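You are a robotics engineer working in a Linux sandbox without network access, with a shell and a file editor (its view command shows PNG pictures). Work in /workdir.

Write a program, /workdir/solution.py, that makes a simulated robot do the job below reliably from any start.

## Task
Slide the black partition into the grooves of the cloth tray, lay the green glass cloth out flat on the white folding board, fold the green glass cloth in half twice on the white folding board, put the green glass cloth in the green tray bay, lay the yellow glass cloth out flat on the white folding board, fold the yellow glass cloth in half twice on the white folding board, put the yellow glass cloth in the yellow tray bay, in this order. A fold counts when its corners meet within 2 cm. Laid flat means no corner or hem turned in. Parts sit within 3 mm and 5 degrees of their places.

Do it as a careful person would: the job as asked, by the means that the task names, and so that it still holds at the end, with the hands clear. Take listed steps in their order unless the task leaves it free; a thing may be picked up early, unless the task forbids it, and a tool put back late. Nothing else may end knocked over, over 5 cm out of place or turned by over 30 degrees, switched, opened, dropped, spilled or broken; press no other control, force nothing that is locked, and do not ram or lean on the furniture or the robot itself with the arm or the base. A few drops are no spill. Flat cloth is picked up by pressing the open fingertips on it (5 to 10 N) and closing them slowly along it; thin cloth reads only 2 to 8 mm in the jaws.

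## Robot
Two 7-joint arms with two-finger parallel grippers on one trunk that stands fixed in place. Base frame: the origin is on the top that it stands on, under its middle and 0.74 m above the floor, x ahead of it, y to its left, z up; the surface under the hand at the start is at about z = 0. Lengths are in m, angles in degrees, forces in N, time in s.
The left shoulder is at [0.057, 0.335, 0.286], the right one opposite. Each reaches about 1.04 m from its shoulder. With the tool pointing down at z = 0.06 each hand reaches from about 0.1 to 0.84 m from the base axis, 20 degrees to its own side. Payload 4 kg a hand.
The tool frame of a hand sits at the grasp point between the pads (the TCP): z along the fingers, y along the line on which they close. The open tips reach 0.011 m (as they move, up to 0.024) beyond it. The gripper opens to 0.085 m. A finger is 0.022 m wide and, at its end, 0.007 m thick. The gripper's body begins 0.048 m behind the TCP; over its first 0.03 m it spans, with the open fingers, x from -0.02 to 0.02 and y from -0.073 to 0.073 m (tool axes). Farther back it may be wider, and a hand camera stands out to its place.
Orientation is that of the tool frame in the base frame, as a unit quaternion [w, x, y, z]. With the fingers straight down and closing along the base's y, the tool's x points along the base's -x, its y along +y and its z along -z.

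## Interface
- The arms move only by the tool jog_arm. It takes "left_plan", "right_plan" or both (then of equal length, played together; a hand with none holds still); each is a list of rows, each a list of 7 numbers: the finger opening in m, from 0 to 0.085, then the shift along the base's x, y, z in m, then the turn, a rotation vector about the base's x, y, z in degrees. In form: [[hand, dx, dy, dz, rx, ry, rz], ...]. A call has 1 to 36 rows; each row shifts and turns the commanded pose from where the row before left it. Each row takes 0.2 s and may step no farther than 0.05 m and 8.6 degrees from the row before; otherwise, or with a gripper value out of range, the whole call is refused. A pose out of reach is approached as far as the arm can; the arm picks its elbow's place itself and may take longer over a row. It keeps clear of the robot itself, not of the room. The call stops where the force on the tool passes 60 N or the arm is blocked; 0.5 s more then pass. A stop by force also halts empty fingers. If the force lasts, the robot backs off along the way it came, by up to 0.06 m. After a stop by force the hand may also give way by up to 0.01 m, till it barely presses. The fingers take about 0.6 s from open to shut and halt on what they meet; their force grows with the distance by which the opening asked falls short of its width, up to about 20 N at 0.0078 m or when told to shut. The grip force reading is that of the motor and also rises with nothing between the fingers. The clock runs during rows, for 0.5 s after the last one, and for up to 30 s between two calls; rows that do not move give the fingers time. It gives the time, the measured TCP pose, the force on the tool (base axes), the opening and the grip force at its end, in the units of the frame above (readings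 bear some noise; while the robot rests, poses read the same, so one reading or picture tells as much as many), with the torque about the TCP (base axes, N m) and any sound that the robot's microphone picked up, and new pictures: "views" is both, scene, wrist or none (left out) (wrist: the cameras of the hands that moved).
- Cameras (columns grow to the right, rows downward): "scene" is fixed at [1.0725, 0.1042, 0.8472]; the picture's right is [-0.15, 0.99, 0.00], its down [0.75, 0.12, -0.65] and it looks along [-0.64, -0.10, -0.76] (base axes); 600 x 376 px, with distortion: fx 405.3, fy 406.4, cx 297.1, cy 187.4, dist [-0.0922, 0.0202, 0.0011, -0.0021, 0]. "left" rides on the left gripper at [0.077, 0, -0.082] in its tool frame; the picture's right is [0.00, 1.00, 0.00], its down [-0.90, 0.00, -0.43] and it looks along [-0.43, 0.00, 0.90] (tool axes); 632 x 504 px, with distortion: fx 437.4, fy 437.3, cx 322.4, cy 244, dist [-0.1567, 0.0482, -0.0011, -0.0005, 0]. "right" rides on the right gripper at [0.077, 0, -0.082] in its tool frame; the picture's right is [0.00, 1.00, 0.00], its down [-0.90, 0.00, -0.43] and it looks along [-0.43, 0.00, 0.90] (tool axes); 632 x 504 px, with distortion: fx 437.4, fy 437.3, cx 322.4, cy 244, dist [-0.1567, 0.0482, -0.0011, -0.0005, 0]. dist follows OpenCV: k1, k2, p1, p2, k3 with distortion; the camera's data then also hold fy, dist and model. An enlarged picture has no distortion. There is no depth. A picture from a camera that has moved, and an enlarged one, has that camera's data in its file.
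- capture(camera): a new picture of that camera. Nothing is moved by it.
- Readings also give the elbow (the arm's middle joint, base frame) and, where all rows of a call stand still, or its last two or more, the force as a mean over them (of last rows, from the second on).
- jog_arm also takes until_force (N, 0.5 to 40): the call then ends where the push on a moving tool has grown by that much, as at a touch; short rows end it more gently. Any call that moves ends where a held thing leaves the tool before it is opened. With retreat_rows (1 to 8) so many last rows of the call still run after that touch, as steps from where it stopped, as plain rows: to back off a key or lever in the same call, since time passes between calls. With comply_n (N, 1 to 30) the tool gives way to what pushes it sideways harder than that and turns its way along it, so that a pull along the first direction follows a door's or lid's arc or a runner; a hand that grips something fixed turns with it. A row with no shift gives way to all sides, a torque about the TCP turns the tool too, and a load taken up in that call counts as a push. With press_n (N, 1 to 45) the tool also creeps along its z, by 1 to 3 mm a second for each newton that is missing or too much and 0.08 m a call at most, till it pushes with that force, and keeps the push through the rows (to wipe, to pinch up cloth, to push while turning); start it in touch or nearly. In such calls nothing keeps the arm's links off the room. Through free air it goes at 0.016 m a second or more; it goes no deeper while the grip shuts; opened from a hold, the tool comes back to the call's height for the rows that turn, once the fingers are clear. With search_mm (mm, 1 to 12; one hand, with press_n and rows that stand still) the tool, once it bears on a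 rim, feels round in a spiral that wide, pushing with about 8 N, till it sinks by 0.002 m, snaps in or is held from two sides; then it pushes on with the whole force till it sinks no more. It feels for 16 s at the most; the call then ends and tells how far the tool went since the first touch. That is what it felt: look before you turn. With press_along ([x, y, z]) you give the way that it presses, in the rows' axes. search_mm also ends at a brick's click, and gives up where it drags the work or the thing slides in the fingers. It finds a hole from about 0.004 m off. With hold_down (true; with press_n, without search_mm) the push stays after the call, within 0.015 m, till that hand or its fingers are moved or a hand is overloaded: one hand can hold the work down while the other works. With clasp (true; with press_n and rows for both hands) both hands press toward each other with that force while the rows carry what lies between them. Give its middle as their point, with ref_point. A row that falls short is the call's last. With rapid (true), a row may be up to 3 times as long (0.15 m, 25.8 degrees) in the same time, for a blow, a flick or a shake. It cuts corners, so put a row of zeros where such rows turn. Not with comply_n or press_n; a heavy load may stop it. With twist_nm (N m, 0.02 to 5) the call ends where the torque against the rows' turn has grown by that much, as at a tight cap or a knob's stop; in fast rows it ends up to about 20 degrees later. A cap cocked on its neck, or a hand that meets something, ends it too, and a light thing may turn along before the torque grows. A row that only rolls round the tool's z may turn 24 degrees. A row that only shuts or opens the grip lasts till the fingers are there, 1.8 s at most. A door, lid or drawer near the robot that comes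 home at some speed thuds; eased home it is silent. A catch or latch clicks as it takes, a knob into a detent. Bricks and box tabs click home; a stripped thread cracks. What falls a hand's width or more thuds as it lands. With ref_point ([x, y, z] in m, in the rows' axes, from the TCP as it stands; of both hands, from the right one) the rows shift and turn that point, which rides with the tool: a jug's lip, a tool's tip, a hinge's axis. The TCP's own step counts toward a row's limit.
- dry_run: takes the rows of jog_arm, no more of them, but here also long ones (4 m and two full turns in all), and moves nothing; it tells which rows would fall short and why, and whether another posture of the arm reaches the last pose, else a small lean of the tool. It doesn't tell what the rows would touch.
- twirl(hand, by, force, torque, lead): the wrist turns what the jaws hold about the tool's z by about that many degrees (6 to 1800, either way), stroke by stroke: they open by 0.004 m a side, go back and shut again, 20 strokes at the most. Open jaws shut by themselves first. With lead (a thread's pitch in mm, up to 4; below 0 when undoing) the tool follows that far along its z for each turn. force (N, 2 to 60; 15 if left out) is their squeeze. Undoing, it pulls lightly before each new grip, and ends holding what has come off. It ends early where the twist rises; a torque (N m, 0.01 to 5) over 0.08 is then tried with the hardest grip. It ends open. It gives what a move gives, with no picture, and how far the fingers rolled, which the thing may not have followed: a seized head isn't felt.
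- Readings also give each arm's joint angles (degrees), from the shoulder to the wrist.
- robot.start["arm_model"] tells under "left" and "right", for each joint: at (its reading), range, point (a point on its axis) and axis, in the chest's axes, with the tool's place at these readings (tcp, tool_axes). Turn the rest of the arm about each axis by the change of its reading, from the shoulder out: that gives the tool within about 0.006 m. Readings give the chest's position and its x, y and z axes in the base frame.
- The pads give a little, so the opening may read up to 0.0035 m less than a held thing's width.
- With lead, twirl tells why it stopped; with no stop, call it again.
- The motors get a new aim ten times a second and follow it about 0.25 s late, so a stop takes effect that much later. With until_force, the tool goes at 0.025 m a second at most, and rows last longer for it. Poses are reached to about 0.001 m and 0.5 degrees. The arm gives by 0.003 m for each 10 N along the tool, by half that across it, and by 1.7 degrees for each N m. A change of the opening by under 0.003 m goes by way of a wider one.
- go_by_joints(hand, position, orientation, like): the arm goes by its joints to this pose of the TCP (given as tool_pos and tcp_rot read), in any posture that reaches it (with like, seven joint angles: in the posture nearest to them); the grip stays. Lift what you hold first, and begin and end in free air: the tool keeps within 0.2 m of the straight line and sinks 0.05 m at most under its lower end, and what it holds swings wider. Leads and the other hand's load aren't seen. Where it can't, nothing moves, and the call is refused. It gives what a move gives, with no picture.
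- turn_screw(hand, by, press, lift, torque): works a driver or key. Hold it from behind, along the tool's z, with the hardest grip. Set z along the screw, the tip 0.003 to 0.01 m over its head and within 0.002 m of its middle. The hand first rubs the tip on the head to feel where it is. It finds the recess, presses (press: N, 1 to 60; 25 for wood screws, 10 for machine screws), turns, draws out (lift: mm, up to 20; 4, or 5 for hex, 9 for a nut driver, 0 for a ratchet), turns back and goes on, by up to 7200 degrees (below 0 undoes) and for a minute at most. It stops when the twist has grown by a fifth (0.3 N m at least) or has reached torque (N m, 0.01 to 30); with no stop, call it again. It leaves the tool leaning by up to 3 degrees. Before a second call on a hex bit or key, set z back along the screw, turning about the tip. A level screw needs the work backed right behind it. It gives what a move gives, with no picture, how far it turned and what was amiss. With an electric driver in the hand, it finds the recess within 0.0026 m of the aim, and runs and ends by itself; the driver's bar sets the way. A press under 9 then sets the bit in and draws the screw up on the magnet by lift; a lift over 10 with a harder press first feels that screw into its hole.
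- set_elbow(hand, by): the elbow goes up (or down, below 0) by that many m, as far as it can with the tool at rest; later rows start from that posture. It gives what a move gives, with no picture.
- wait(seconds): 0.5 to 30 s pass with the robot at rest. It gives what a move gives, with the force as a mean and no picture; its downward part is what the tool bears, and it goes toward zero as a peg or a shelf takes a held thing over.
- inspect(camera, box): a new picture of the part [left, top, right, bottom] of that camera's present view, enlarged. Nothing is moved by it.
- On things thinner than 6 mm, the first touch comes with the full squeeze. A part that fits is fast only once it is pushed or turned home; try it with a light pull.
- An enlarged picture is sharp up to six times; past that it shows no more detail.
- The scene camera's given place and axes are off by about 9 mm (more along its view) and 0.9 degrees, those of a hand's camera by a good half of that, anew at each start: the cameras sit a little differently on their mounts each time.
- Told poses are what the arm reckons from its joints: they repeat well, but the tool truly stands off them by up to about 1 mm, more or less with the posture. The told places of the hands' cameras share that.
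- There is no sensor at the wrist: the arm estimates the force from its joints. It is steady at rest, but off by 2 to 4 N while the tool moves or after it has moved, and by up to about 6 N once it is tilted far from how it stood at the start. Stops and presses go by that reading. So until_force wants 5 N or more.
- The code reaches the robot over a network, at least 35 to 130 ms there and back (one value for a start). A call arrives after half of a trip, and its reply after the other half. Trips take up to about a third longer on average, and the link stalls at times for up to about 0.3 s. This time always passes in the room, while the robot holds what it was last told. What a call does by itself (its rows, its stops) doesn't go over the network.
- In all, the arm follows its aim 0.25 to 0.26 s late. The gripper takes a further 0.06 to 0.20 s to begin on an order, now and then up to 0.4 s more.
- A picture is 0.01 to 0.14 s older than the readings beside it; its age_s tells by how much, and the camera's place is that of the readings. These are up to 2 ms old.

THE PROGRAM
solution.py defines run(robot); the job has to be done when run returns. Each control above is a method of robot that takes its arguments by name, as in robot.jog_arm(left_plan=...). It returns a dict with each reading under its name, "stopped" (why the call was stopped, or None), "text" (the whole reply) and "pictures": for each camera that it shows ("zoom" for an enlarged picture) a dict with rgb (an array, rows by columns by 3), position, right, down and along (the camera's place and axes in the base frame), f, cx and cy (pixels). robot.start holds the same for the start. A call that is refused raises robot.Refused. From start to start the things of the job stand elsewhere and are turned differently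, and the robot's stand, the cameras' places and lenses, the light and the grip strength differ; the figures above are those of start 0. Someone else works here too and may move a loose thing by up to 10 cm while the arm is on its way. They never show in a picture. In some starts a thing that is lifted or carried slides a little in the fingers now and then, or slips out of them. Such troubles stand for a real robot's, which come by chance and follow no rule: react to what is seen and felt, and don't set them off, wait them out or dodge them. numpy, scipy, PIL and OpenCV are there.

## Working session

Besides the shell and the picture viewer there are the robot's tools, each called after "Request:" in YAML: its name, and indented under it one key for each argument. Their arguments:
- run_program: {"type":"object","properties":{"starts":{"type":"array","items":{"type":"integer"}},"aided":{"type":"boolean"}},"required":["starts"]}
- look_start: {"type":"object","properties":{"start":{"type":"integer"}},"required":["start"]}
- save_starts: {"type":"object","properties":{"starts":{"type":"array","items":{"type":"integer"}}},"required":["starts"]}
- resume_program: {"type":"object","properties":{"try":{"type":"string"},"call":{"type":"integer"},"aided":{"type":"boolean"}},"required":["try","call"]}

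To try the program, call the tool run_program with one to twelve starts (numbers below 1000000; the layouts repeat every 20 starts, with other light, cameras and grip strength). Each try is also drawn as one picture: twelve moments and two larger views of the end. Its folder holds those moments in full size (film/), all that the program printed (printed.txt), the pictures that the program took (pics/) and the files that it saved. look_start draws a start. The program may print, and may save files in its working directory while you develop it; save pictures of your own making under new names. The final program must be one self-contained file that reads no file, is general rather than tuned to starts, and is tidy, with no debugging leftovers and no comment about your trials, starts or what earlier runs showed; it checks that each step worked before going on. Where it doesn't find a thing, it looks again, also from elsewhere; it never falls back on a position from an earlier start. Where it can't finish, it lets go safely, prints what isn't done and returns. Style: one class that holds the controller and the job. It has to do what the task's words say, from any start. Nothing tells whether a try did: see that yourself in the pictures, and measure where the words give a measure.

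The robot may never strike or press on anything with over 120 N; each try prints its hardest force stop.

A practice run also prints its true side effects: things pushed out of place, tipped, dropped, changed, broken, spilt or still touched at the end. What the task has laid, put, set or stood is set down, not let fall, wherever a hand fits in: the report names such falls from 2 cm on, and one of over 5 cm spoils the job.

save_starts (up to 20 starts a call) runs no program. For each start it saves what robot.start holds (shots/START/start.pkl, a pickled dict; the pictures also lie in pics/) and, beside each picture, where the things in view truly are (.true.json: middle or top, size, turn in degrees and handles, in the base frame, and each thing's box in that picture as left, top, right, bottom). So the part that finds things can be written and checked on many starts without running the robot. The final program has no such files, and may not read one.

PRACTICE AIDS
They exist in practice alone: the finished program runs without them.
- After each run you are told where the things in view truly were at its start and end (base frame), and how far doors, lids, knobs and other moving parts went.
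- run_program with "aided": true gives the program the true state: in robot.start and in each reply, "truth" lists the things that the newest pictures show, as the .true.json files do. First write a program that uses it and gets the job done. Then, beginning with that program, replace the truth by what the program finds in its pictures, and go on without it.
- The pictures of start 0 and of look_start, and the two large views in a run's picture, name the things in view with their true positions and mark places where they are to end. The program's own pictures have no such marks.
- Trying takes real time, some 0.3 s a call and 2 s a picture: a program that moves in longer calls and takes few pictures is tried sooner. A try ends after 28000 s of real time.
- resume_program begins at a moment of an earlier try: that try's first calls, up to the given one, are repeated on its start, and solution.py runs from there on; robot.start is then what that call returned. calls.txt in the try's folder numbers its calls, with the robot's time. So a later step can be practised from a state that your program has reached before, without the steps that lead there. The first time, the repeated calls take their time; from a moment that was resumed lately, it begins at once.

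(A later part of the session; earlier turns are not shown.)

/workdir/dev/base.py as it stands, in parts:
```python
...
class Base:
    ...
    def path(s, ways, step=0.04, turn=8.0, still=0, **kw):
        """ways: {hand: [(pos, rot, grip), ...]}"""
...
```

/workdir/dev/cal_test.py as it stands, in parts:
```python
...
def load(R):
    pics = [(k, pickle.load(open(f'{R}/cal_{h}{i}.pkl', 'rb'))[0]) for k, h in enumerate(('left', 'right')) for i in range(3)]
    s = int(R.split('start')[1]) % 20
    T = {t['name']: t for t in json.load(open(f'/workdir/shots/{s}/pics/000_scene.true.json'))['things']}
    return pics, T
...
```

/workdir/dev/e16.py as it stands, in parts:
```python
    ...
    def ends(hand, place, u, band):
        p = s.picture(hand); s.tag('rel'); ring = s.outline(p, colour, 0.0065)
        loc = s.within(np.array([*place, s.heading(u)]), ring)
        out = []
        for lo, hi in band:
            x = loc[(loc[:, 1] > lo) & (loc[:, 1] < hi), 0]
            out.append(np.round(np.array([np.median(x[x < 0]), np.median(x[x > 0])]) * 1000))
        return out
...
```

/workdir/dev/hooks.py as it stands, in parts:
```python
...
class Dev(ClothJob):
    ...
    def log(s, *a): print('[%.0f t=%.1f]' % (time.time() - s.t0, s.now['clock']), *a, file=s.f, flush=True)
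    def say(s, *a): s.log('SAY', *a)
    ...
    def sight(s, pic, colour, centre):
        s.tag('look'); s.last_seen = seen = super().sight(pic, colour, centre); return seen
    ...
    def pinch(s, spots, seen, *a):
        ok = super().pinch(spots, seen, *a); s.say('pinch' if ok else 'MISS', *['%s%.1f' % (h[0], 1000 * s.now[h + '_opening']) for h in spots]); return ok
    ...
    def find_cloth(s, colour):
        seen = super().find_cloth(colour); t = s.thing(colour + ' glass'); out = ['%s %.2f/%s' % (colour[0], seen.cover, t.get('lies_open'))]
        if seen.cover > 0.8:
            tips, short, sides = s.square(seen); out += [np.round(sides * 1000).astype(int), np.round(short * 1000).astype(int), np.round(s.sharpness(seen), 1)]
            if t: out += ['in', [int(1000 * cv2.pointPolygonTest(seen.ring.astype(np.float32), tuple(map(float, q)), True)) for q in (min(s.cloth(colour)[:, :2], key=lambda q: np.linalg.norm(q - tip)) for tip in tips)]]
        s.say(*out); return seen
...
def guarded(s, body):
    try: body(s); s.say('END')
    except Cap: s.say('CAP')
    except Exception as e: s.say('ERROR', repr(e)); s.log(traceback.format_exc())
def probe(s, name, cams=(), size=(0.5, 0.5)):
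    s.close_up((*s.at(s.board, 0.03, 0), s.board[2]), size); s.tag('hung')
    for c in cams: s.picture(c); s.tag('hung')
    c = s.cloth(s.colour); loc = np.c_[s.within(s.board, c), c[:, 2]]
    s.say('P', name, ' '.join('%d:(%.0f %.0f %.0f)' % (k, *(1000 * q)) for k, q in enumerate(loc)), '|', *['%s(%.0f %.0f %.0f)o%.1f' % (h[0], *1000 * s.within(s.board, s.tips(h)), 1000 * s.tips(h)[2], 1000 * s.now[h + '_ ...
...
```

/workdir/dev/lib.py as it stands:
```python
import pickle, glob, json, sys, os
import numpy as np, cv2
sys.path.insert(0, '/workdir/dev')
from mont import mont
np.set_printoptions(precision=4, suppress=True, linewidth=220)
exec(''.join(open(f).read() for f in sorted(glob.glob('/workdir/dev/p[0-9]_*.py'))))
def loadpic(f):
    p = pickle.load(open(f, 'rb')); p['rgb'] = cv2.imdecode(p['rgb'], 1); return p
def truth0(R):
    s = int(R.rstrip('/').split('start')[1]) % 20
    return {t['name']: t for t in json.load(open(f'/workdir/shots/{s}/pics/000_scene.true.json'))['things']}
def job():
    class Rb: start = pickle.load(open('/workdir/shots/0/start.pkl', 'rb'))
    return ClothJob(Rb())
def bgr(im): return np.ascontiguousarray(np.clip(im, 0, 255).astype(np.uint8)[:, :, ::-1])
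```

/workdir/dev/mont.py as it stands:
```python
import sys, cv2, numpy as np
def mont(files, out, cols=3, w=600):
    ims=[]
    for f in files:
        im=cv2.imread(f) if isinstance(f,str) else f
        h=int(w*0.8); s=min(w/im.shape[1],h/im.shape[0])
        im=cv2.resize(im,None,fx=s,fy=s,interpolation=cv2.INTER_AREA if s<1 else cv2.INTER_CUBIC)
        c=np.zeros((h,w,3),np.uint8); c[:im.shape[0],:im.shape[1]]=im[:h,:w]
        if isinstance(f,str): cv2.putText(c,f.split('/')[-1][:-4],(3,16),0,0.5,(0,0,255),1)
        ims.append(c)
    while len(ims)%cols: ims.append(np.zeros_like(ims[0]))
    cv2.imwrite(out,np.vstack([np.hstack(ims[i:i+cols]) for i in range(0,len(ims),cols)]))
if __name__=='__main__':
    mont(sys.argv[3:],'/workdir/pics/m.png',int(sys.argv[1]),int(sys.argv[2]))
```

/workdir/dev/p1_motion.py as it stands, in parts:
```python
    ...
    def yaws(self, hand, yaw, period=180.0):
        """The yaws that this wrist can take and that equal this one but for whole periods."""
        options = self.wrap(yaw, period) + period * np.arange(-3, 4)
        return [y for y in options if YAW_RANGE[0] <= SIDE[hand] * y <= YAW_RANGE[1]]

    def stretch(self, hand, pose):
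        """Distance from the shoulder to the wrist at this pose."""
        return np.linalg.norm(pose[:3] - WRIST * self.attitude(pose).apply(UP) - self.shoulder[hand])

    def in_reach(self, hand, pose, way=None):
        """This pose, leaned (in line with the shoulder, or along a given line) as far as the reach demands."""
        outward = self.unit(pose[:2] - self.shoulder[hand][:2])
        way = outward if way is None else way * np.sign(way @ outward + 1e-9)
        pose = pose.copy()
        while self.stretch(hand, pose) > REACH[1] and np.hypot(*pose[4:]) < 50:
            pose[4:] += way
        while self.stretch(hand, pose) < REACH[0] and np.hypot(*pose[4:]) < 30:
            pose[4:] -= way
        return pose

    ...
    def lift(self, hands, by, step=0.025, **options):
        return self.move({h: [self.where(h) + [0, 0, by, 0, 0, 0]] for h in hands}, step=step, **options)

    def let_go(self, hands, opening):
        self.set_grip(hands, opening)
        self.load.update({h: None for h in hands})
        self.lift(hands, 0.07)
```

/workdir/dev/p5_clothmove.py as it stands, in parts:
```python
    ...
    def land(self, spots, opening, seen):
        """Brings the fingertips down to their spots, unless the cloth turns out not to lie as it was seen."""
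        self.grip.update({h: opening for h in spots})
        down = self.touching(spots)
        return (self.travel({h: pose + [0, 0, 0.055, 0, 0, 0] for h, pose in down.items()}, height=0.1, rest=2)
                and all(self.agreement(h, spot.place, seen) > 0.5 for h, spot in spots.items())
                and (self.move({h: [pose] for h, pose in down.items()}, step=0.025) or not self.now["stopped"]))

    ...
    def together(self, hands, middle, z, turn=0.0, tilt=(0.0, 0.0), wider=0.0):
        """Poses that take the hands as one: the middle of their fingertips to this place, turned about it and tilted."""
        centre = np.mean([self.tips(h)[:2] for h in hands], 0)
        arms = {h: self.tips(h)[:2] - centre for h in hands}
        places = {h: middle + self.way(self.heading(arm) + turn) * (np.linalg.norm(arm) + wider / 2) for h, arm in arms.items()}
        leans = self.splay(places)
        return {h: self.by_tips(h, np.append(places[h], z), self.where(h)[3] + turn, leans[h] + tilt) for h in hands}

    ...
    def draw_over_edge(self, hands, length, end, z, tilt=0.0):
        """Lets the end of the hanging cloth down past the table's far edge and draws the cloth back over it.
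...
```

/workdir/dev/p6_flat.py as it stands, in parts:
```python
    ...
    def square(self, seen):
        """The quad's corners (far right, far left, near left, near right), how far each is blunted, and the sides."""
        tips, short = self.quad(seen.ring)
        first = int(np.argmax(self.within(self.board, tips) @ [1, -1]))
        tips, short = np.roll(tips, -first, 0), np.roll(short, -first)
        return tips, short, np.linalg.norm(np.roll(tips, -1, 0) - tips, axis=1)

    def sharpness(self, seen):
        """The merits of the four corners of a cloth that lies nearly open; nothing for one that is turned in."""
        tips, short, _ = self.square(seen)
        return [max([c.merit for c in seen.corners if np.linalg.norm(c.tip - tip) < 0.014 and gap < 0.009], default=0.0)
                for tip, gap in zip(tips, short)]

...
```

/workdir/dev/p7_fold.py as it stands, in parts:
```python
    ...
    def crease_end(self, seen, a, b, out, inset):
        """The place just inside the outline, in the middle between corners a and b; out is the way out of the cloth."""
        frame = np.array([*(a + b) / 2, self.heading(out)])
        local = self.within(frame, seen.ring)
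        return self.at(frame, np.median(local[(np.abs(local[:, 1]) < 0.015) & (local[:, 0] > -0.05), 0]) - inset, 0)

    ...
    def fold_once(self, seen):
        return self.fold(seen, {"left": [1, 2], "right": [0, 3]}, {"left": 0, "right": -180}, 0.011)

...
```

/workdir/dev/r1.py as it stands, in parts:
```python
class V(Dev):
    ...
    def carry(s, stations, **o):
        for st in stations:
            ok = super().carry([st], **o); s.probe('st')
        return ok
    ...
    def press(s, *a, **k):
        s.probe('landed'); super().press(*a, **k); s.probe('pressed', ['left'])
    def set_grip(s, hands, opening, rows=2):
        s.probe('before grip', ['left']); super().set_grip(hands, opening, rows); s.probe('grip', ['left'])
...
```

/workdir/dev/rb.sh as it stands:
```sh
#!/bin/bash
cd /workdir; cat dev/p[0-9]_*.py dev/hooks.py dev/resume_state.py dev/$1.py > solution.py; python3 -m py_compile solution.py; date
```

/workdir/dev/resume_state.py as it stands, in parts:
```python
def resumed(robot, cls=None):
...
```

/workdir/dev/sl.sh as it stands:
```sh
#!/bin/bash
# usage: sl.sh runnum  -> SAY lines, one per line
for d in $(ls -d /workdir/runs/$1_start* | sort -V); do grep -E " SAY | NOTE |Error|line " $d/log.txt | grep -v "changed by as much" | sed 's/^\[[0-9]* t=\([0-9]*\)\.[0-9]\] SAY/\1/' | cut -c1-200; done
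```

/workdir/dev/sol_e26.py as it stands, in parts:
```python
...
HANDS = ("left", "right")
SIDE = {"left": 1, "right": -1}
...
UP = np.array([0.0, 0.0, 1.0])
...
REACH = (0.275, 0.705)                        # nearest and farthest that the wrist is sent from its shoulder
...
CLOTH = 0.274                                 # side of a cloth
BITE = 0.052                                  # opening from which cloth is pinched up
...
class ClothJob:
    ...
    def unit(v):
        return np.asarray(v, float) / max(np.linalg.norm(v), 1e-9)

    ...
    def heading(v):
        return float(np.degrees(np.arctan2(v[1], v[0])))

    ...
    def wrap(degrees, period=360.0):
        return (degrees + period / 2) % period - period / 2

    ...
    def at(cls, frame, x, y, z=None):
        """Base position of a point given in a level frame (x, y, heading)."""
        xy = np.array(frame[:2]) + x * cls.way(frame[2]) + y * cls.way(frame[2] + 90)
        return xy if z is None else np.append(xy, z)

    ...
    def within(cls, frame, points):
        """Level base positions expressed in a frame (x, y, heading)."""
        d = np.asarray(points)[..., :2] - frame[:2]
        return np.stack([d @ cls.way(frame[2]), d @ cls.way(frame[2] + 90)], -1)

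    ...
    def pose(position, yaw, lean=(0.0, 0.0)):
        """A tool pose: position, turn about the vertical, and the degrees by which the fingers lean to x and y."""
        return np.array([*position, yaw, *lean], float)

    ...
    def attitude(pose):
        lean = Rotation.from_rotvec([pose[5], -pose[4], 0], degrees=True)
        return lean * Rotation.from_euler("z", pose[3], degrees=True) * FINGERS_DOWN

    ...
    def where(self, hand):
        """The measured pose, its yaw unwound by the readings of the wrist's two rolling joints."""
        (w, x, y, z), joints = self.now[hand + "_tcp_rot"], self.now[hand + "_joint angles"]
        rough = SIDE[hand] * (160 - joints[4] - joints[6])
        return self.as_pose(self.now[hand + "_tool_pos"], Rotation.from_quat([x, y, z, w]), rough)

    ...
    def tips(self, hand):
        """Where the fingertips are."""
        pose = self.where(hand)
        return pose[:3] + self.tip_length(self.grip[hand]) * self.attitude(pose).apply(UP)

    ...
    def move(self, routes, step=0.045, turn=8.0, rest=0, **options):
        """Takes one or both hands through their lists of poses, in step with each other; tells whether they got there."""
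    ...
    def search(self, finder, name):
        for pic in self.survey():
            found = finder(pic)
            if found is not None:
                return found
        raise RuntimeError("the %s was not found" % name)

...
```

```bash
cd /workdir/dev; cat > t4.py <<'E'
from lib import *
import re
J=job(); rows=[]
def corners(p,col):
    for t in p['truth'] or []:
        if t['name'].startswith(col+' glass'): return np.array(t['own_corners'])
for R in sorted(glob.glob('/workdir/runs/03[3-9]_start*')+glob.glob('/workdir/runs/04*_start*')):
    if not os.path.exists(R+'/log.txt'): continue
    n=None
    for l in open(R+'/log.txt'):
        if ' TAG look' in l: n=int(l.split()[-1])
        m=re.search(r'SAY ([gy]) (\d\.\d+)',l)
        if m and float(m[2])>0.95:
            col={'g':'green','y':'yellow'}[m[1]]; p=loadpic(R+'/p%03d.pkl'%n); J.board,J.tray=p['board'],p['tray']
            A=corners(p,col)
            if A is None: continue
            seen=J.sight(p,col,J.board[:2]); tips,short,sides=J.square(seen)
            if min(J.sharpness(seen))<0.2: continue
            T=np.array([min(A,key=lambda q:np.linalg.norm(q[:2]-t)) for t in tips])
            C=np.array([min(seen.corners,key=lambda c:np.linalg.norm(c.tip-t)).tip for t in tips])
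            c=tips.mean(0); 
            E=np.array([seen.ring[np.argmax(np.where(np.linalg.norm(seen.ring-t,axis=1)<0.03,seen.ring@J.unit(t-c),-9))] for t in tips])
            f=lambda X:(X-T[:,:2])*1000
            rows.append((f(tips),f(C),f(E)))
            print(R[-12:],n,'quad',np.int32(np.round(f(tips))).tolist(),'corn',np.int32(np.round(f(C))).tolist(),'z',np.int32(T[:,2]*1000))
r=np.array(rows); print(r.mean(0).round(1)); print(r.std(0).round(1))
r=r-r.mean(2,keepdims=True); print(r.std(0).mean((1,2)))
E
python3 t4.py
```

```text
035_start107 46 quad [[0, 4], [-1, -2], [2, 3], [0, 1]] corn [[-4, 1], [-1, -1], [0, 1], [0, 1]] z [ 6  7 10  7]
038_start120 53 quad [[4, 1], [-2, -2], [-1, 0], [2, 0]] corn [[2, 2], [0, -1], [-1, 1], [-1, 1]] z [6 6 8 6]
038_start120 62 quad [[4, 1], [-1, -1], [-1, 0], [0, 2]] corn [[2, 3], [1, -2], [1, 0], [1, 1]] z [6 6 8 6]
038_start123 51 quad [[-3, -2], [-2, -3], [1, 1], [-1, -4]] corn [[0, -1], [-1, -2], [0, 2], [0, 1]] z [ 6  6 12  6]
038_start124 46 quad [[-3, 4], [-3, 1], [3, -3], [-1, 0]] corn [[1, -1], [-1, 0], [1, -1], [0, 0]] z [ 9 10  8 10]
038_start124 50 quad [[-3, 2], [-4, 2], [2, -1], [-1, -1]] corn [[1, 0], [-1, 1], [1, -1], [0, -1]] z [10  9  8 11]
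038_start126 43 quad [[4, 4], [-1, 0], [2, 2], [3, 3]] corn [[-1, 3], [1, 1], [2, 1], [2, 1]] z [6 8 6 6]
038_start127 59 quad [[3, -2], [-6, -4], [2, -2], [1, 2]] corn [[-1, -2], [0, -1], [3, -2], [2, 1]] z [ 8  9 11  6]
038_start127 63 quad [[1, -2], [-4, -2], [3, -2], [1, 1]] corn [[-1, -2], [0, -1], [2, -1], [2, 0]] z [ 8  9 11  6]
038_start130 43 quad [[-2, 2], [-3, -3], [4, -2], [3, -2]] corn [[-2, 1], [-1, -2], [3, -1], [1, 0]] z [6 8 5 6]
038_start130 47 quad [[-3, 3], [-2, -3], [5, -2], [0, -1]] corn [[-3, 1], [-2, -3], [2, -3], [0, 0]] z [6 7 6 6]
038_start131 51 quad [[-5, 2], [-6, -1], [0, 0], [0, 0]] corn [[-7, 3], [-4, 0], [-2, 0], [0, 2]] z [6 9 6 6]
040_start130 2 quad [[-3, 3], [-2, -3], [4, -2], [0, -1]] corn [[-3, 1], [-1, -3], [2, -3], [0, 0]] z [6 7 6 6]
[[[-0.4  1.6]
  [-2.8 -1.6]
  [ 1.9 -0.6]
  [ 0.6 -0.1]]

 [[-1.3  0.6]
  [-0.9 -1. ]
  [ 1.  -0.6]
  [ 0.6  0.5]]

 [[-2.3  1.9]
  [-1.9 -2.2]
  [ 2.4 -1.9]
  [ 1.7  1.8]]]
[[[3.3 2. ]
  [1.6 1.7]
  [1.9 1.6]
  [1.4 1.7]]

 [[2.5 1.7]
  [1.2 1.2]
  [1.4 1.5]
  [0.9 0.7]]

 [[2.3 1.7]
  [1.5 1.3]
  [0.9 1.1]
  [0.8 0.5]]]
[1.5276 1.0492 0.833 ]
```

```bash
cd /workdir/dev; python3 - <<'E'
import re
s=open('p1_motion.py').read()
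s=s.replace('''        while self.stretch(hand, pose) < REACH[0] and np.hypot(*pose[4:]) < 30:
''','''        while self.stretch(hand, pose) < REACH[0] and pose[4:] @ way > -30:
''')
open('p1_motion.py','w').write(s)
E
cat > r2.py <<'E'
class V(Dev):
    colour = 'yellow'
    def tips4(s, seen):
        tips = s.square(seen)[0]; out = []
        for k, t in enumerate(tips):
            way = s.unit(s.unit(t - tips[k - 1]) + s.unit(t - tips[(k + 1) % 4]))
            out.append(seen.ring[np.argmax(np.where(np.linalg.norm(seen.ring - t, axis=1) < 0.03, seen.ring @ way, -9))] + 0.0028 * way)
        return np.array(out)
    def tug(s, seen, tips, ends, by):
        way = s.unit(tips[ends[0]] - tips[ends[1]])
        spots = {h: SimpleNamespace(place=tips[k] + 0.035 * s.unit(s.unit(tips[k - 1] - tips[k]) + s.unit(tips[(k + 1) % 4] - tips[k])), yaw=SIDE[h] * 90) for h, k in zip(HANDS, ends)}
        if s.land(spots, 0.0, seen):
            s.press({h: SIDE[h] * way * by / 2 for h in HANDS}, [0.0] * 3, 5); s.probe('tugged')
            s.lift(HANDS, 0.04)
    def true_up(s):
        for k in range(3):
            seen = s.find_cloth('yellow'); t = s.tips4(seen); d = lambda a, b: np.linalg.norm(t[a] - t[b])
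            s.probe('shape'); s.say('diag %.0f %.0f' % (1000 * d(1, 3), 1000 * d(2, 0)), 'far %.0f near %.0f left %.0f right %.0f' % tuple(1000 * d(*p) for p in ((0, 1), (2, 3), (1, 2), (0, 3))))
            if abs(d(1, 3) - d(2, 0)) < 0.005 or k == 2: return seen
            s.tug(seen, t, (1, 3) if d(1, 3) < d(2, 0) else (2, 0), abs(d(1, 3) - d(2, 0)) / 2 + 0.003)
    def fold(s, seen, ends, yaws, inset, bite=BITE):
        tips = s.tips4(seen)
        line = s.unit(tips[ends["left"]].mean(0) - tips[ends["right"]].mean(0))
        spots = {h: SimpleNamespace(place=s.crease_end(seen, *tips[ends[h]], SIDE[h] * line, inset), yaw=s.heading(line) + yaws[h], stay=np.zeros(2)) for h in HANDS}
        if not s.pinch(spots, seen, bite): return
        s.lift(HANDS, 0.025, rest=1); s.probe('ridge', HANDS)
        mid = np.mean([s.tips(h)[:2] for h in HANDS], 0)
        s.carry([s.together(HANDS, mid, 0.165)], step=0.025, rest=1); s.probe('up')
        apart = (s.tips('left') - s.tips('right'))[:2]
        s.carry([s.together(HANDS, s.at(s.board, 0.1, 0), 0.165, s.wrap(s.board[2] + 90 - s.heading(apart)))], step=0.035, rest=1); s.probe('turned')
        s.draw_over_edge(HANDS, CLOTH / 2, (-0.03, 0), 0.012, s.fold_tilt); s.probe('laid')
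        s.let_go(HANDS, 0.026)
def body(s):
    seen = s.true_up(); s.fold_once(seen)
    seen = s.true_up(); s.fold(seen, {"left": [0, 1], "right": [2, 3]}, {"left": 180, "right": -180}, 0.02, 0.066)
    seen = s.find_cloth('yellow'); s.probe('fold2')
def run(robot):
    s = resumed(robot, V); guarded(s, body)
E
./rb.sh r2
```

```text
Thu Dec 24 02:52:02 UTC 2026
```

Request:
resume_program:
  try: "038_start130"
  call: 137
  aided: true

```text
start 130: the program ran to its end; ended at 351 s after 88 calls; force stops 0; side effects: none; picture: runs/041_start130/film.png
truly, at the start (base frame, m): partition middle [0.27, 0.13, 0.03], turned 90.0 degrees; green glass cloth middle [0.563, -0.243, 0.016], its own corners [[0.557, -0.265, 0.001], [0.67, -0.226, 0.001], [0.556, -0.242, 0.003], [0.548, -0.232, 0.003]], 35% lying open; white folding board top [0.485, 0.105, 0.005], turned 90.0 degrees; green tray bay top [0.564, 0.415, 0.004], turned 90.0 degrees; yellow glass cloth middle [0.297, -0.211, 0.014], its own corners [[0.212, -0.188, 0.003], [0.322, -0.142, 0.001], [0.221, -0.256, 0.001], [0.202, -0.173, 0.001]], 30% lying open; yellow tray bay top [0.376, 0.415, 0.004], turned 90.0 degrees; cloth tray middle [0.47, 0.415, 0.018], turned 90.0 degrees
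truly, at the end (base frame, m): partition middle [0.47, 0.416, 0.034], turned 90.0 degrees; green glass cloth middle [0.563, -0.243, 0.016], its own corners [[0.557, -0.265, 0.001], [0.67, -0.226, 0.001], [0.556, -0.242, 0.003], [0.548, -0.232, 0.003]], 35% lying open; white folding board top [0.485, 0.105, 0.005], turned 90.0 degrees; green tray bay top [0.564, 0.415, 0.004], turned 90.0 degrees; yellow glass cloth middle [0.493, 0.094, 0.012], its own corners [[0.563, 0.171, 0.007], [0.556, 0.15, 0.006], [0.568, 0.136, 0.006], [0.561, 0.154, 0.007]], 27% lying open; yellow tray bay top [0.376, 0.415, 0.004], turned 90.0 degrees
```

```bash
cd /workdir/dev; n=$(ls /workdir/runs | tail -1 | cut -c1-3); echo $n; ./sl.sh $n
```

```text
041
231 y 0.99/1.0 [270 276 272 274] [1 1 1 3] [0.6 1.  1.  1. ] in [-4, -4, -4, -1]
231 P shape 0:(149 -132 6) 1:(134 144 7) 2:(-148 137 6) 3:(-128 -135 6) |
231 diag 382 397 far 275 near 271 left 281 right 276
238 P tugged 0:(149 -132 6) 1:(137 147 8) 2:(-146 137 6) 3:(-131 -138 6) | l(115 120 6)o0.0 r(-108 -113 6)o0.0
243 y 0.99/1.0 [274 274 272 276] [1 1 0 3] [0.6 0.9 1.  1. ] in [-3, -4, -4, -2]
243 P shape 0:(149 -132 6) 1:(136 147 8) 2:(-146 137 6) 3:(-130 -136 6) |
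243 diag 387 397 far 278 near 273 left 280 right 278
249 P tugged 0:(149 -131 6) 1:(139 149 8) 2:(-144 138 6) 3:(-132 -138 6) | l(115 120 6)o0.0 r(-108 -113 6)o0.0
254 y 0.99/1.0 [274 273 272 276] [1 1 1 3] [0.6 0.9 0.9 1. ] in [-4, -3, -3, -2]
254 P shape 0:(149 -131 6) 1:(137 147 8) 2:(-144 137 6) 3:(-131 -136 6) |
254 diag 389 394 far 277 near 272 left 281 right 277
269 pinch l2.4 r2.4
270 P ridge 0:(114 -131 6) 1:(97 148 8) 2:(-109 139 6) 3:(-88 -133 6) | l(-3 135 52)o2.4 r(7 -119 53)o2.4
272 P up 0:(13 -136 41) 1:(8 142 45) 2:(-1 144 44) 3:(-1 -126 49) | l(-3 136 165)o2.4 r(7 -119 165)o2.4
274 P turned 0:(106 -145 40) 1:(108 134 45) 2:(104 136 44) 3:(92 -134 48) | l(100 128 165)o2.4 r(100 -128 165)o2.4
279 P laid 0:(93 -144 8) 1:(87 135 12) 2:(91 136 8) 3:(86 -137 6) | l(-30 128 12)o2.4 r(-30 -129 12)o2.4
291 y 0.49/0.53
291 P shape 0:(92 -144 8) 1:(88 135 12) 2:(92 136 8) 3:(86 -137 6) |
291 diag 305 313 far 279 near 280 left 124 right 141
298 P tugged 0:(92 -144 7) 1:(88 136 15) 2:(92 138 8) 3:(86 -138 6) | l(68 111 7)o0.0 r(-24 -116 7)o0.0
302 y 0.49/0.54
302 P shape 0:(92 -144 8) 1:(89 136 12) 2:(92 138 7) 3:(86 -137 6) |
302 diag 309 312 far 281 near 281 left 124 right 141
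321 pinch l4.4 r6.8
322 P ridge 0:(92 -90 8) 1:(88 89 12) 2:(94 91 8) 3:(84 -84 6) | l(75 -3 53)o4.4 r(-18 1 54)o6.8
325 P up 0:(93 -14 61) 1:(67 34 61) 2:(67 35 54) 3:(81 1 61) | l(75 -3 168)o4.4 r(-18 1 168)o6.8
329 P turned 0:(105 67 61) 1:(80 44 60) 2:(84 41 49) 3:(92 52 61) | l(99 46 168)o4.1 r(100 -45 168)o3.6
335 P laid 0:(77 69 7) 1:(70 48 6) 2:(83 35 6) 3:(75 52 7) | l(-29 45 18)o4.1 r(-28 -45 19)o3.2
350 y 0.23/0.27
350 P fold2 0:(78 67 7) 1:(71 46 6) 2:(83 32 6) 3:(76 50 7) |
350 END
```

```bash
cd /workdir/dev; python3 tags2.py 4 490 hung,look 290 352 041_start130
```

```text
(no output)
```

View /workdir/pics/m.png

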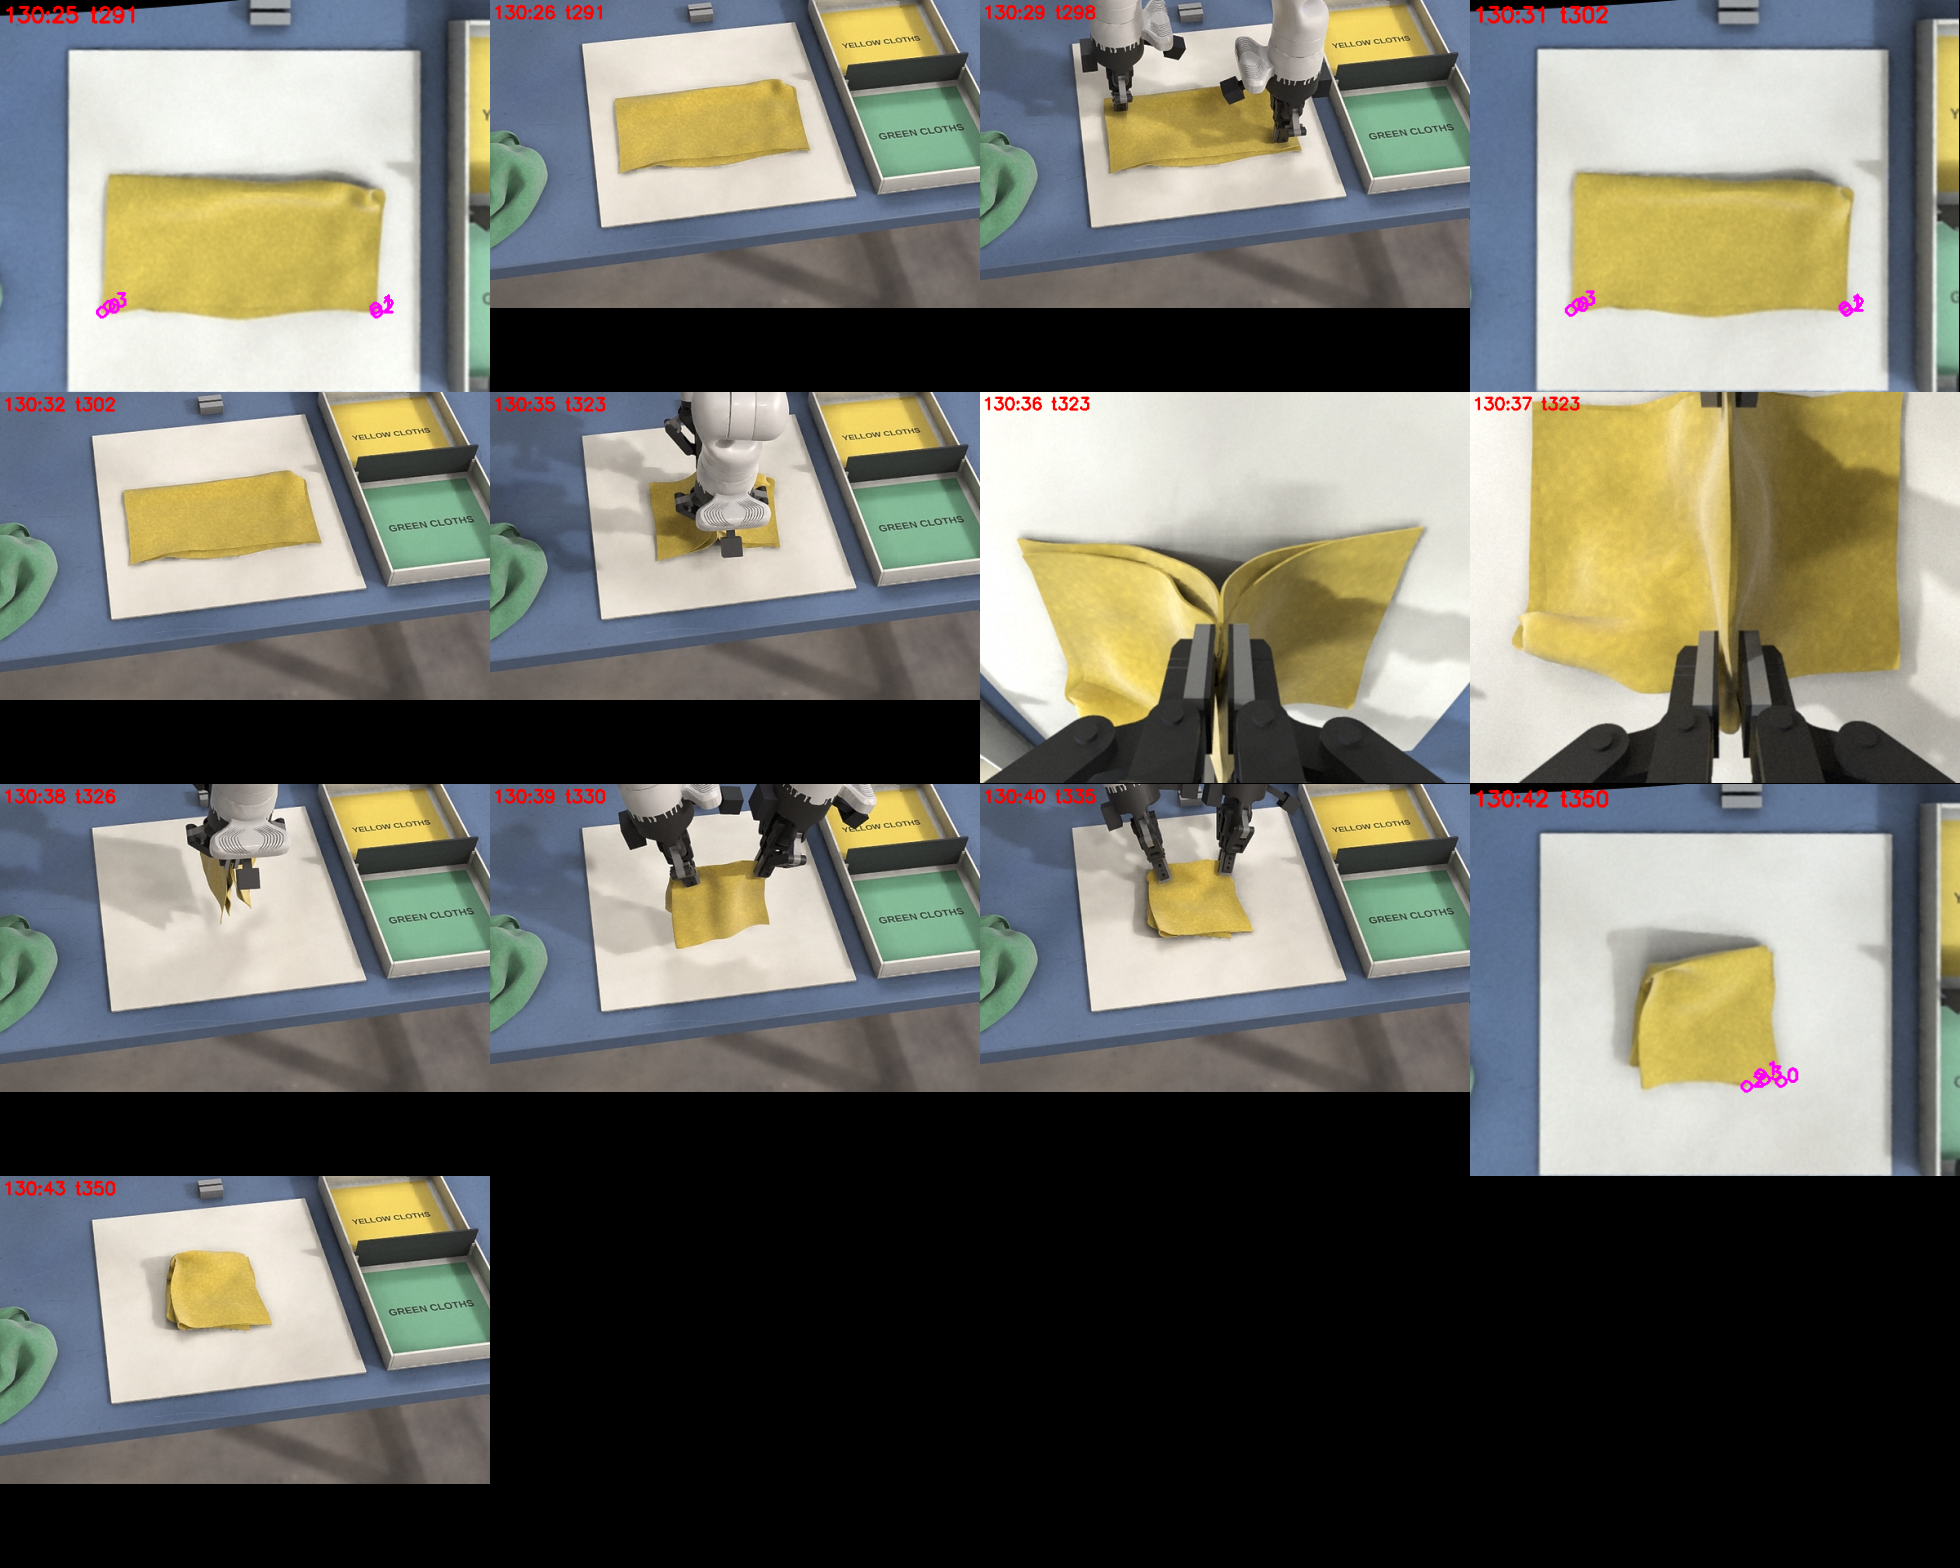

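```bash
cd /workdir/dev; cat > t5.py <<'E'
from lib import *
import re
J=job()
def corners(p,col):
    for t in p['truth'] or []:
        if t['name'].startswith(col+' glass'): return np.array(t['own_corners'])
for R,a,r,b,col in (('035_start107',None,None,None,'green'),('038_start124',56,60,62,'yellow'),('038_start126',49,53,55,'green'),('038_start131',None,None,None,'yellow'),('040_start130',None,None,None,'yellow'),('041_start130',31,37,42,'yellow')):
    R='/workdir/runs/'+R
    if a is None:
        tags=[(l.split()[-2],int(l.split()[-1])) for l in open(R+'/log.txt') if ' TAG ' in l]
        r=[n for t,n in tags if t=='ridge'][-1]; a=[n for t,n in tags if t=='look' and n<r][-1]; b=[n for t,n in tags if t=='look' and n>r][0]
    a,r,b=[loadpic(R+'/p%03d.pkl'%k) for k in (a,r,b)]
    A,Rg,B=corners(a,col),corners(r,col),corners(b,col)
    def tips(p): return p[:2]+0.0248*J.attitude(p).apply(UP)[:2]
    pl,pr=tips(r['poses']['left']),tips(r['poses']['right'])
    fr=np.array([*(pl+pr)/2,J.heading(pl-pr)]); loc=J.within(fr,A)*1000; rg=J.within(fr,Rg)*1000
    order=sorted(range(4),key=lambda k:(loc[k,1]<0,A[k,2]*(-1 if loc[k,1]>0 else 1)))
    # after the turn by +90: old x -> y ; length -> x
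    pred=np.c_[np.abs(loc[:,1]),loc[:,0]]; mid=np.c_[np.abs(rg[:,1]),rg[:,0]]; got=B[:,:2]*1000
    f=lambda X:np.int32(np.round(X-X.mean(0)))[order].tolist()
    print(R[-12:],'span %.0f'%(1000*np.linalg.norm(pl-pr)),'order',order,'zA',np.int32(A[order,2]*1000),'zB',np.int32(B[order,2]*1000)); print('   pred',f(pred)); print('   rdge',f(mid)); print('   got ',f(got))
E
python3 t5.py
```

```text
035_start107 span 92 order [0, 3, 2, 1] zA [10  6  6  8] zB [ 6  9  9 10]
   pred [[1, 9], [-6, 4], [4, -5], [1, -8]]
   rdge [[2, 5], [-3, 2], [5, -4], [-5, -3]]
   got  [[-2, -6], [1, 6], [9, -4], [-7, 4]]
038_start124 span 88 order [2, 3, 0, 1] zA [11  6  6 15] zB [ 6  7  6 15]
   pred [[1, -8], [-1, -6], [5, 8], [-5, 6]]
   rdge [[-3, -3], [2, -7], [6, 6], [-4, 3]]
   got  [[-3, -10], [4, -12], [6, 11], [-6, 11]]
038_start126 span 95 order [0, 3, 2, 1] zA [9 6 6 8] zB [6 6 6 7]
   pred [[-1, 6], [-3, 1], [3, -3], [2, -5]]
   rdge [[-1, 10], [0, 4], [0, -7], [0, -8]]
   got  [[-9, 4], [0, 1], [5, -4], [3, -2]]
038_start131 span 95 order [1, 2, 3, 0] zA [11  6 11 14] zB [ 6  7 12 12]
   pred [[1, -6], [1, -6], [-3, 4], [1, 9]]
   rdge [[-2, -4], [1, -5], [0, 1], [2, 7]]
   got  [[-12, 4], [2, -10], [6, -4], [4, 10]]
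040_start130 span 93 order [1, 2, 0, 3] zA [12  9  6  6] zB [ 6  6 10  8]
   pred [[1, -6], [5, -4], [3, 8], [-8, 2]]
   rdge [[-5, -8], [6, -7], [2, 11], [-3, 4]]
   got  [[-12, 2], [6, -2], [8, 6], [-2, -6]]
041_start130 span 92 order [1, 2, 3, 0] zA [12  7  6  8] zB [6 6 7 7]
   pred [[0, -6], [3, -3], [-5, 1], [2, 7]]
   rdge [[4, -5], [6, 1], [-8, -2], [-2, 6]]
   got  [[-6, -3], [6, -17], [-1, 1], [1, 18]]
```

```bash
cd /workdir/dev; grep -n "25[3-5]\.[0-9] s" /workdir/runs/041_start130/calls.txt; head -3 /workdir/runs/041_start130/calls.txt; cat > r3.py <<'E'
class V(Dev):
    colour = 'yellow'
    def tips4(s, seen):
        tips = s.square(seen)[0]; out = []
        for k, t in enumerate(tips):
            way = s.unit(s.unit(t - tips[k - 1]) + s.unit(t - tips[(k + 1) % 4]))
            out.append(seen.ring[np.argmax(np.where(np.linalg.norm(seen.ring - t, axis=1) < 0.03, seen.ring @ way, -9))] + 0.0028 * way)
        return np.array(out)
    def fold(s, seen, frame, yaws, inset, bite, end, tilt):
        local = s.within(frame, seen.ring); on = local[np.abs(local[:, 1]) < 0.012, 0]
        spots = {h: SimpleNamespace(place=s.at(frame, np.median(on[SIDE[h] * (on - on.mean()) > 0]) - SIDE[h] * inset, 0), yaw=frame[2] + yaws[h], stay=np.zeros(2)) for h in HANDS}
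        s.say('spots', *[np.round(1000 * s.within(s.board, spots[h].place), 1) for h in HANDS])
        if not s.pinch(spots, seen, bite): return
        s.lift(HANDS, 0.025, rest=1); s.probe('ridge', HANDS)
        mid = np.mean([s.tips(h)[:2] for h in HANDS], 0)
        s.carry([s.together(HANDS, mid, 0.165)], step=0.025, rest=1); s.probe('up')
        apart = (s.tips('left') - s.tips('right'))[:2]
        s.carry([s.together(HANDS, s.at(s.board, 0.1, 0), 0.165, s.wrap(s.board[2] + 90 - s.heading(apart)))], step=0.035, rest=1); s.probe('turned')
        s.draw_over_edge(HANDS, CLOTH / 2, (end, 0), 0.015, tilt); s.probe('laid')
        s.set_grip(HANDS, 0.016); s.load.update({h: None for h in HANDS})
        s.move({h: [s.where(h) + [-0.035, 0, 0.004, 0, 0, 0], s.where(h) + [-0.04, 0, 0.06, 0, 0, 0]] for h in HANDS}, step=0.02)
    def fold_once(s, seen):
        t = s.tips4(seen); a, b = t[[1, 2]].mean(0), t[[0, 3]].mean(0)
        s.fold(seen, np.array([*(a + b) / 2, s.heading(a - b)]), {"left": 0, "right": -180}, 0.011, BITE, -0.035, 35)
    def fold_twice(s, seen):
        t = s.tips4(seen)
        s.fold(seen, np.array([*(t[0] + t[1]) / 2, s.heading(t[1] - t[0]) - 90]), {"left": 180, "right": -180}, 0.013, 0.06, 0.0, 45)
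def body(s):
    seen = s.find_cloth('yellow'); s.fold_once(seen)
    seen = s.find_cloth('yellow'); s.probe('fold1'); s.fold_twice(seen)
    seen = s.find_cloth('yellow'); s.probe('fold2')
def run(robot):
    s = resumed(robot, V); guarded(s, body)
E
./rb.sh r3
```

```text
162:162 254.2 s jog_arm
163:163 254.3 s capture
164:164 254.7 s inspect
1 2.2 s jog_arm
2 2.3 s capture
3 2.5 s capture
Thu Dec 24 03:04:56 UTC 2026
```

```bash
cd /workdir/dev; python3 - <<'E'
s=open('r3.py').read()
s=s.replace('''    def fold(s, seen, frame''','''    def tug(s, seen, tips, ends, by):
        way = s.unit(tips[ends[0]] - tips[ends[1]])
        spots = {h: SimpleNamespace(place=tips[k] + 0.035 * s.unit(s.unit(tips[k - 1] - tips[k]) + s.unit(tips[(k + 1) % 4] - tips[k])), yaw=SIDE[h] * 90) for h, k in zip(HANDS, ends)}
        if s.land(spots, 0.0, seen):
            s.press({h: SIDE[h] * way * by / 2 for h in HANDS}, [0.0] * 3, 5); s.probe('tugged')
            s.lift(HANDS, 0.04)
    def true_up(s):
        for k in range(2):
            seen = s.find_cloth('yellow'); t = s.tips4(seen); d = lambda a, b: np.linalg.norm(t[a] - t[b])
            s.probe('shape'); s.say('diag %.0f %.0f' % (1000 * d(1, 3), 1000 * d(2, 0)), 'far %.0f near %.0f left %.0f right %.0f' % tuple(1000 * d(*p) for p in ((0, 1), (2, 3), (1, 2), (0, 3))))
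            if abs(d(1, 3) - d(2, 0)) < 0.005 or k == 1: return seen
            s.tug(seen, t, (1, 3) if d(1, 3) < d(2, 0) else (2, 0), abs(d(1, 3) - d(2, 0)) + 0.006)
    def fold(s, seen, frame''').replace("seen = s.find_cloth('yellow'); s.fold_once(seen)","seen = s.true_up(); s.fold_once(seen)")
open('r3.py','w').write(s)
E
./rb.sh r3; cat > last.sh <<'E'
#!/bin/bash
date; n=$(ls /workdir/runs | tail -1 | cut -c1-3); echo $n; /workdir/dev/sl.sh $n
E
chmod +x last.sh
```

```text
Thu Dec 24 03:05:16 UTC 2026
```

Request:
resume_program:
  try: "038_start130"
  call: 137
  aided: true

```text
start 130: the program ran to its end; ended at 314 s after 70 calls; force stops 0; side effects: none; picture: runs/042_start130/film.png
truly, at the start (base frame, m): partition middle [0.27, 0.13, 0.03], turned 90.0 degrees; green glass cloth middle [0.563, -0.243, 0.016], its own corners [[0.557, -0.265, 0.001], [0.67, -0.226, 0.001], [0.556, -0.242, 0.003], [0.548, -0.232, 0.003]], 35% lying open; white folding board top [0.485, 0.105, 0.005], turned 90.0 degrees; green tray bay top [0.564, 0.415, 0.004], turned 90.0 degrees; yellow glass cloth middle [0.297, -0.211, 0.014], its own corners [[0.212, -0.188, 0.003], [0.322, -0.142, 0.001], [0.221, -0.256, 0.001], [0.202, -0.173, 0.001]], 30% lying open; yellow tray bay top [0.376, 0.415, 0.004], turned 90.0 degrees; cloth tray middle [0.47, 0.415, 0.018], turned 90.0 degrees
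truly, at the end (base frame, m): partition middle [0.47, 0.416, 0.034], turned 90.0 degrees; green glass cloth middle [0.563, -0.243, 0.016], its own corners [[0.557, -0.265, 0.001], [0.67, -0.226, 0.001], [0.556, -0.242, 0.003], [0.548, -0.232, 0.003]], 35% lying open; white folding board top [0.485, 0.105, 0.005], turned 90.0 degrees; green tray bay top [0.564, 0.415, 0.004], turned 90.0 degrees; yellow glass cloth middle [0.504, 0.104, 0.008], its own corners [[0.573, -0.04, 0.008], [0.565, 0.24, 0.012], [0.57, 0.241, 0.007], [0.565, -0.034, 0.006]], 53% lying open; yellow tray bay top [0.376, 0.415, 0.004], turned 90.0 degrees
```

```bash
cd /workdir/dev; ./last.sh; python3 tags2.py 5 390 hung,look 250 400 042_start130
```

```text
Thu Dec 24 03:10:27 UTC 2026
042
231 y 0.98/1.0 [270 276 271 274] [1 1 1 3] [0.6 1.  1.  1. ] in [-4, -4, -4, -1]
231 P shape 0:(149 -132 6) 1:(134 144 7) 2:(-148 137 6) 3:(-128 -135 6) |
231 diag 382 397 far 275 near 271 left 281 right 276
238 P tugged 0:(146 -129 6) 1:(138 150 15) 2:(-142 134 6) 3:(-134 -142 10) | l(118 123 6)o0.0 r(-111 -116 6)o0.0
242 y 0.96/1.0 [272 271 271 276] [2 2 0 5] [0.  0.8 0.8 1. ] in [-4, -4, -3, -1]
242 P shape 0:(142 -132 6) 1:(133 143 9) 2:(-146 129 6) 3:(-135 -141 7) |
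242 diag 390 386 far 274 near 271 left 277 right 275
242 spots [ -6.  128.9] [   1.9 -122.1]
253 pinch l2.4 r2.4
254 P ridge 0:(109 -137 6) 1:(96 143 8) 2:(-112 134 6) 3:(-93 -139 7) | l(-6 129 51)o2.4 r(2 -122 51)o2.4
257 P up 0:(6 -141 41) 1:(4 137 46) 2:(-2 139 44) 3:(-7 -131 50) | l(-5 129 166)o2.4 r(2 -123 165)o2.4
258 P turned 0:(96 -145 40) 1:(100 134 45) 2:(89 136 44) 3:(84 -135 50) | l(100 126 165)o2.4 r(100 -126 164)o2.4
263 P laid 0:(88 -144 8) 1:(81 136 12) 2:(85 137 7) 3:(80 -138 6) | l(-35 126 16)o2.4 r(-34 -126 15)o2.4
[183 t=274.1] NOTE ['left hand out of reach, approached as far as the arm can: row 3 (row 3: joint 6, 7 at its end (1 is at the shoulder); short by 0.003 m and 1.0 degrees)']
[184 t=274.9] NOTE ['left hand out of reach, approached as far as the arm can: row 1 (row 1: joint 6, 7 at its end (1 is at the shoulder); short by 0.019 m and 6.0 degrees)']
[199 t=284.4] NOTE ['left hand out of reach, approached as far as the arm can: row 1 (row 1: joint 6, 7 at its end (1 is at the shoulder); short by 0.033 m and 11.0 degrees)']
[200 t=285.3] NOTE ['left hand out of reach, approached as far as the arm can: row 1 (row 1: joint 6, 7 at its end (1 is at the shoulder); short by 0.018 m and 6.0 degrees)']
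[202 t=286.4] NOTE ['left hand out of reach, approached as far as the arm can: row 1 (row 1: joint 6, 7 at its end (1 is at the shoulder); short by 0.033 m and 11.0 degrees)']
[204 t=287.2] NOTE ['left hand out of reach, approached as far as the arm can: row 1 (row 1: joint 6, 7 at its end (1 is at the shoulder); short by 0.017 m and 6.0 degrees)']
[207 t=288.4] NOTE ['left hand out of reach, approached as far as the arm can: row 1 (row 1: joint 6, 7 at its end (1 is at the shoulder); short by 0.032 m and 11.0 degrees)']
[208 t=289.2] NOTE ['left hand out of reach, approached as far as the arm can: row 1 (row 1: joint 6, 7 at its end (1 is at the shoulder); short by 0.017 m and 6.0 degrees)']
289 y 0.28/0.53
289 P fold1 0:(88 -144 8) 1:(80 136 12) 2:(85 137 7) 3:(80 -138 6) | l(-98 88 217)o84.8
289 spots [75.  40.1] [-4.8 39.1]
294 MISS l60.0 r60.0
[223 t=297.6] NOTE ['left hand out of reach, approached as far as the arm can: row 8 (row 8: joint 6, 7 at its end (1 is at the shoulder); short by 0.005 m and 3.0 degrees)', 'stopped in row 8 (left h
[227 t=299.4] NOTE ['left hand out of reach, approached as far as the arm can: row 3 (row 3: joint 6, 7 at its end (1 is at the shoulder); short by 0.009 m and 5.0 degrees)', 'stopped in row 4 (left h
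[241 t=308.2] NOTE ['left hand out of reach, approached as far as the arm can: row 1 (row 1: joint 6, 7 at its end (1 is at the shoulder); short by 0.012 m and 6.0 degrees)']
[242 t=309.1] NOTE ['left hand out of reach, approached as far as the arm can: row 1 (row 1: joint 6, 7 at its end (1 is at the shoulder); short by 0.013 m and 7.0 degrees)']
[245 t=310.2] NOTE ['left hand out of reach, approached as far as the arm can: row 1 (row 1: joint 6, 7 at its end (1 is at the shoulder); short by 0.026 m and 13.0 degrees)']
[246 t=311.1] NOTE ['left hand out of reach, approached as far as the arm can: row 1 (row 1: joint 6, 7 at its end (1 is at the shoulder); short by 0.013 m and 7.0 degrees)']
[250 t=312.2] NOTE ['left hand out of reach, approached as far as the arm can: row 1 (row 1: joint 6, 7 at its end (1 is at the shoulder); short by 0.026 m and 13.0 degrees)']
[251 t=313.1] NOTE ['left hand out of reach, approached as far as the arm can: row 1 (row 1: joint 6, 7 at its end (1 is at the shoulder); short by 0.013 m and 7.0 degrees)']
313 y 0.47/0.53
313 P fold2 0:(88 -144 8) 1:(80 136 12) 2:(85 137 7) 3:(80 -138 6) |
313 END
```

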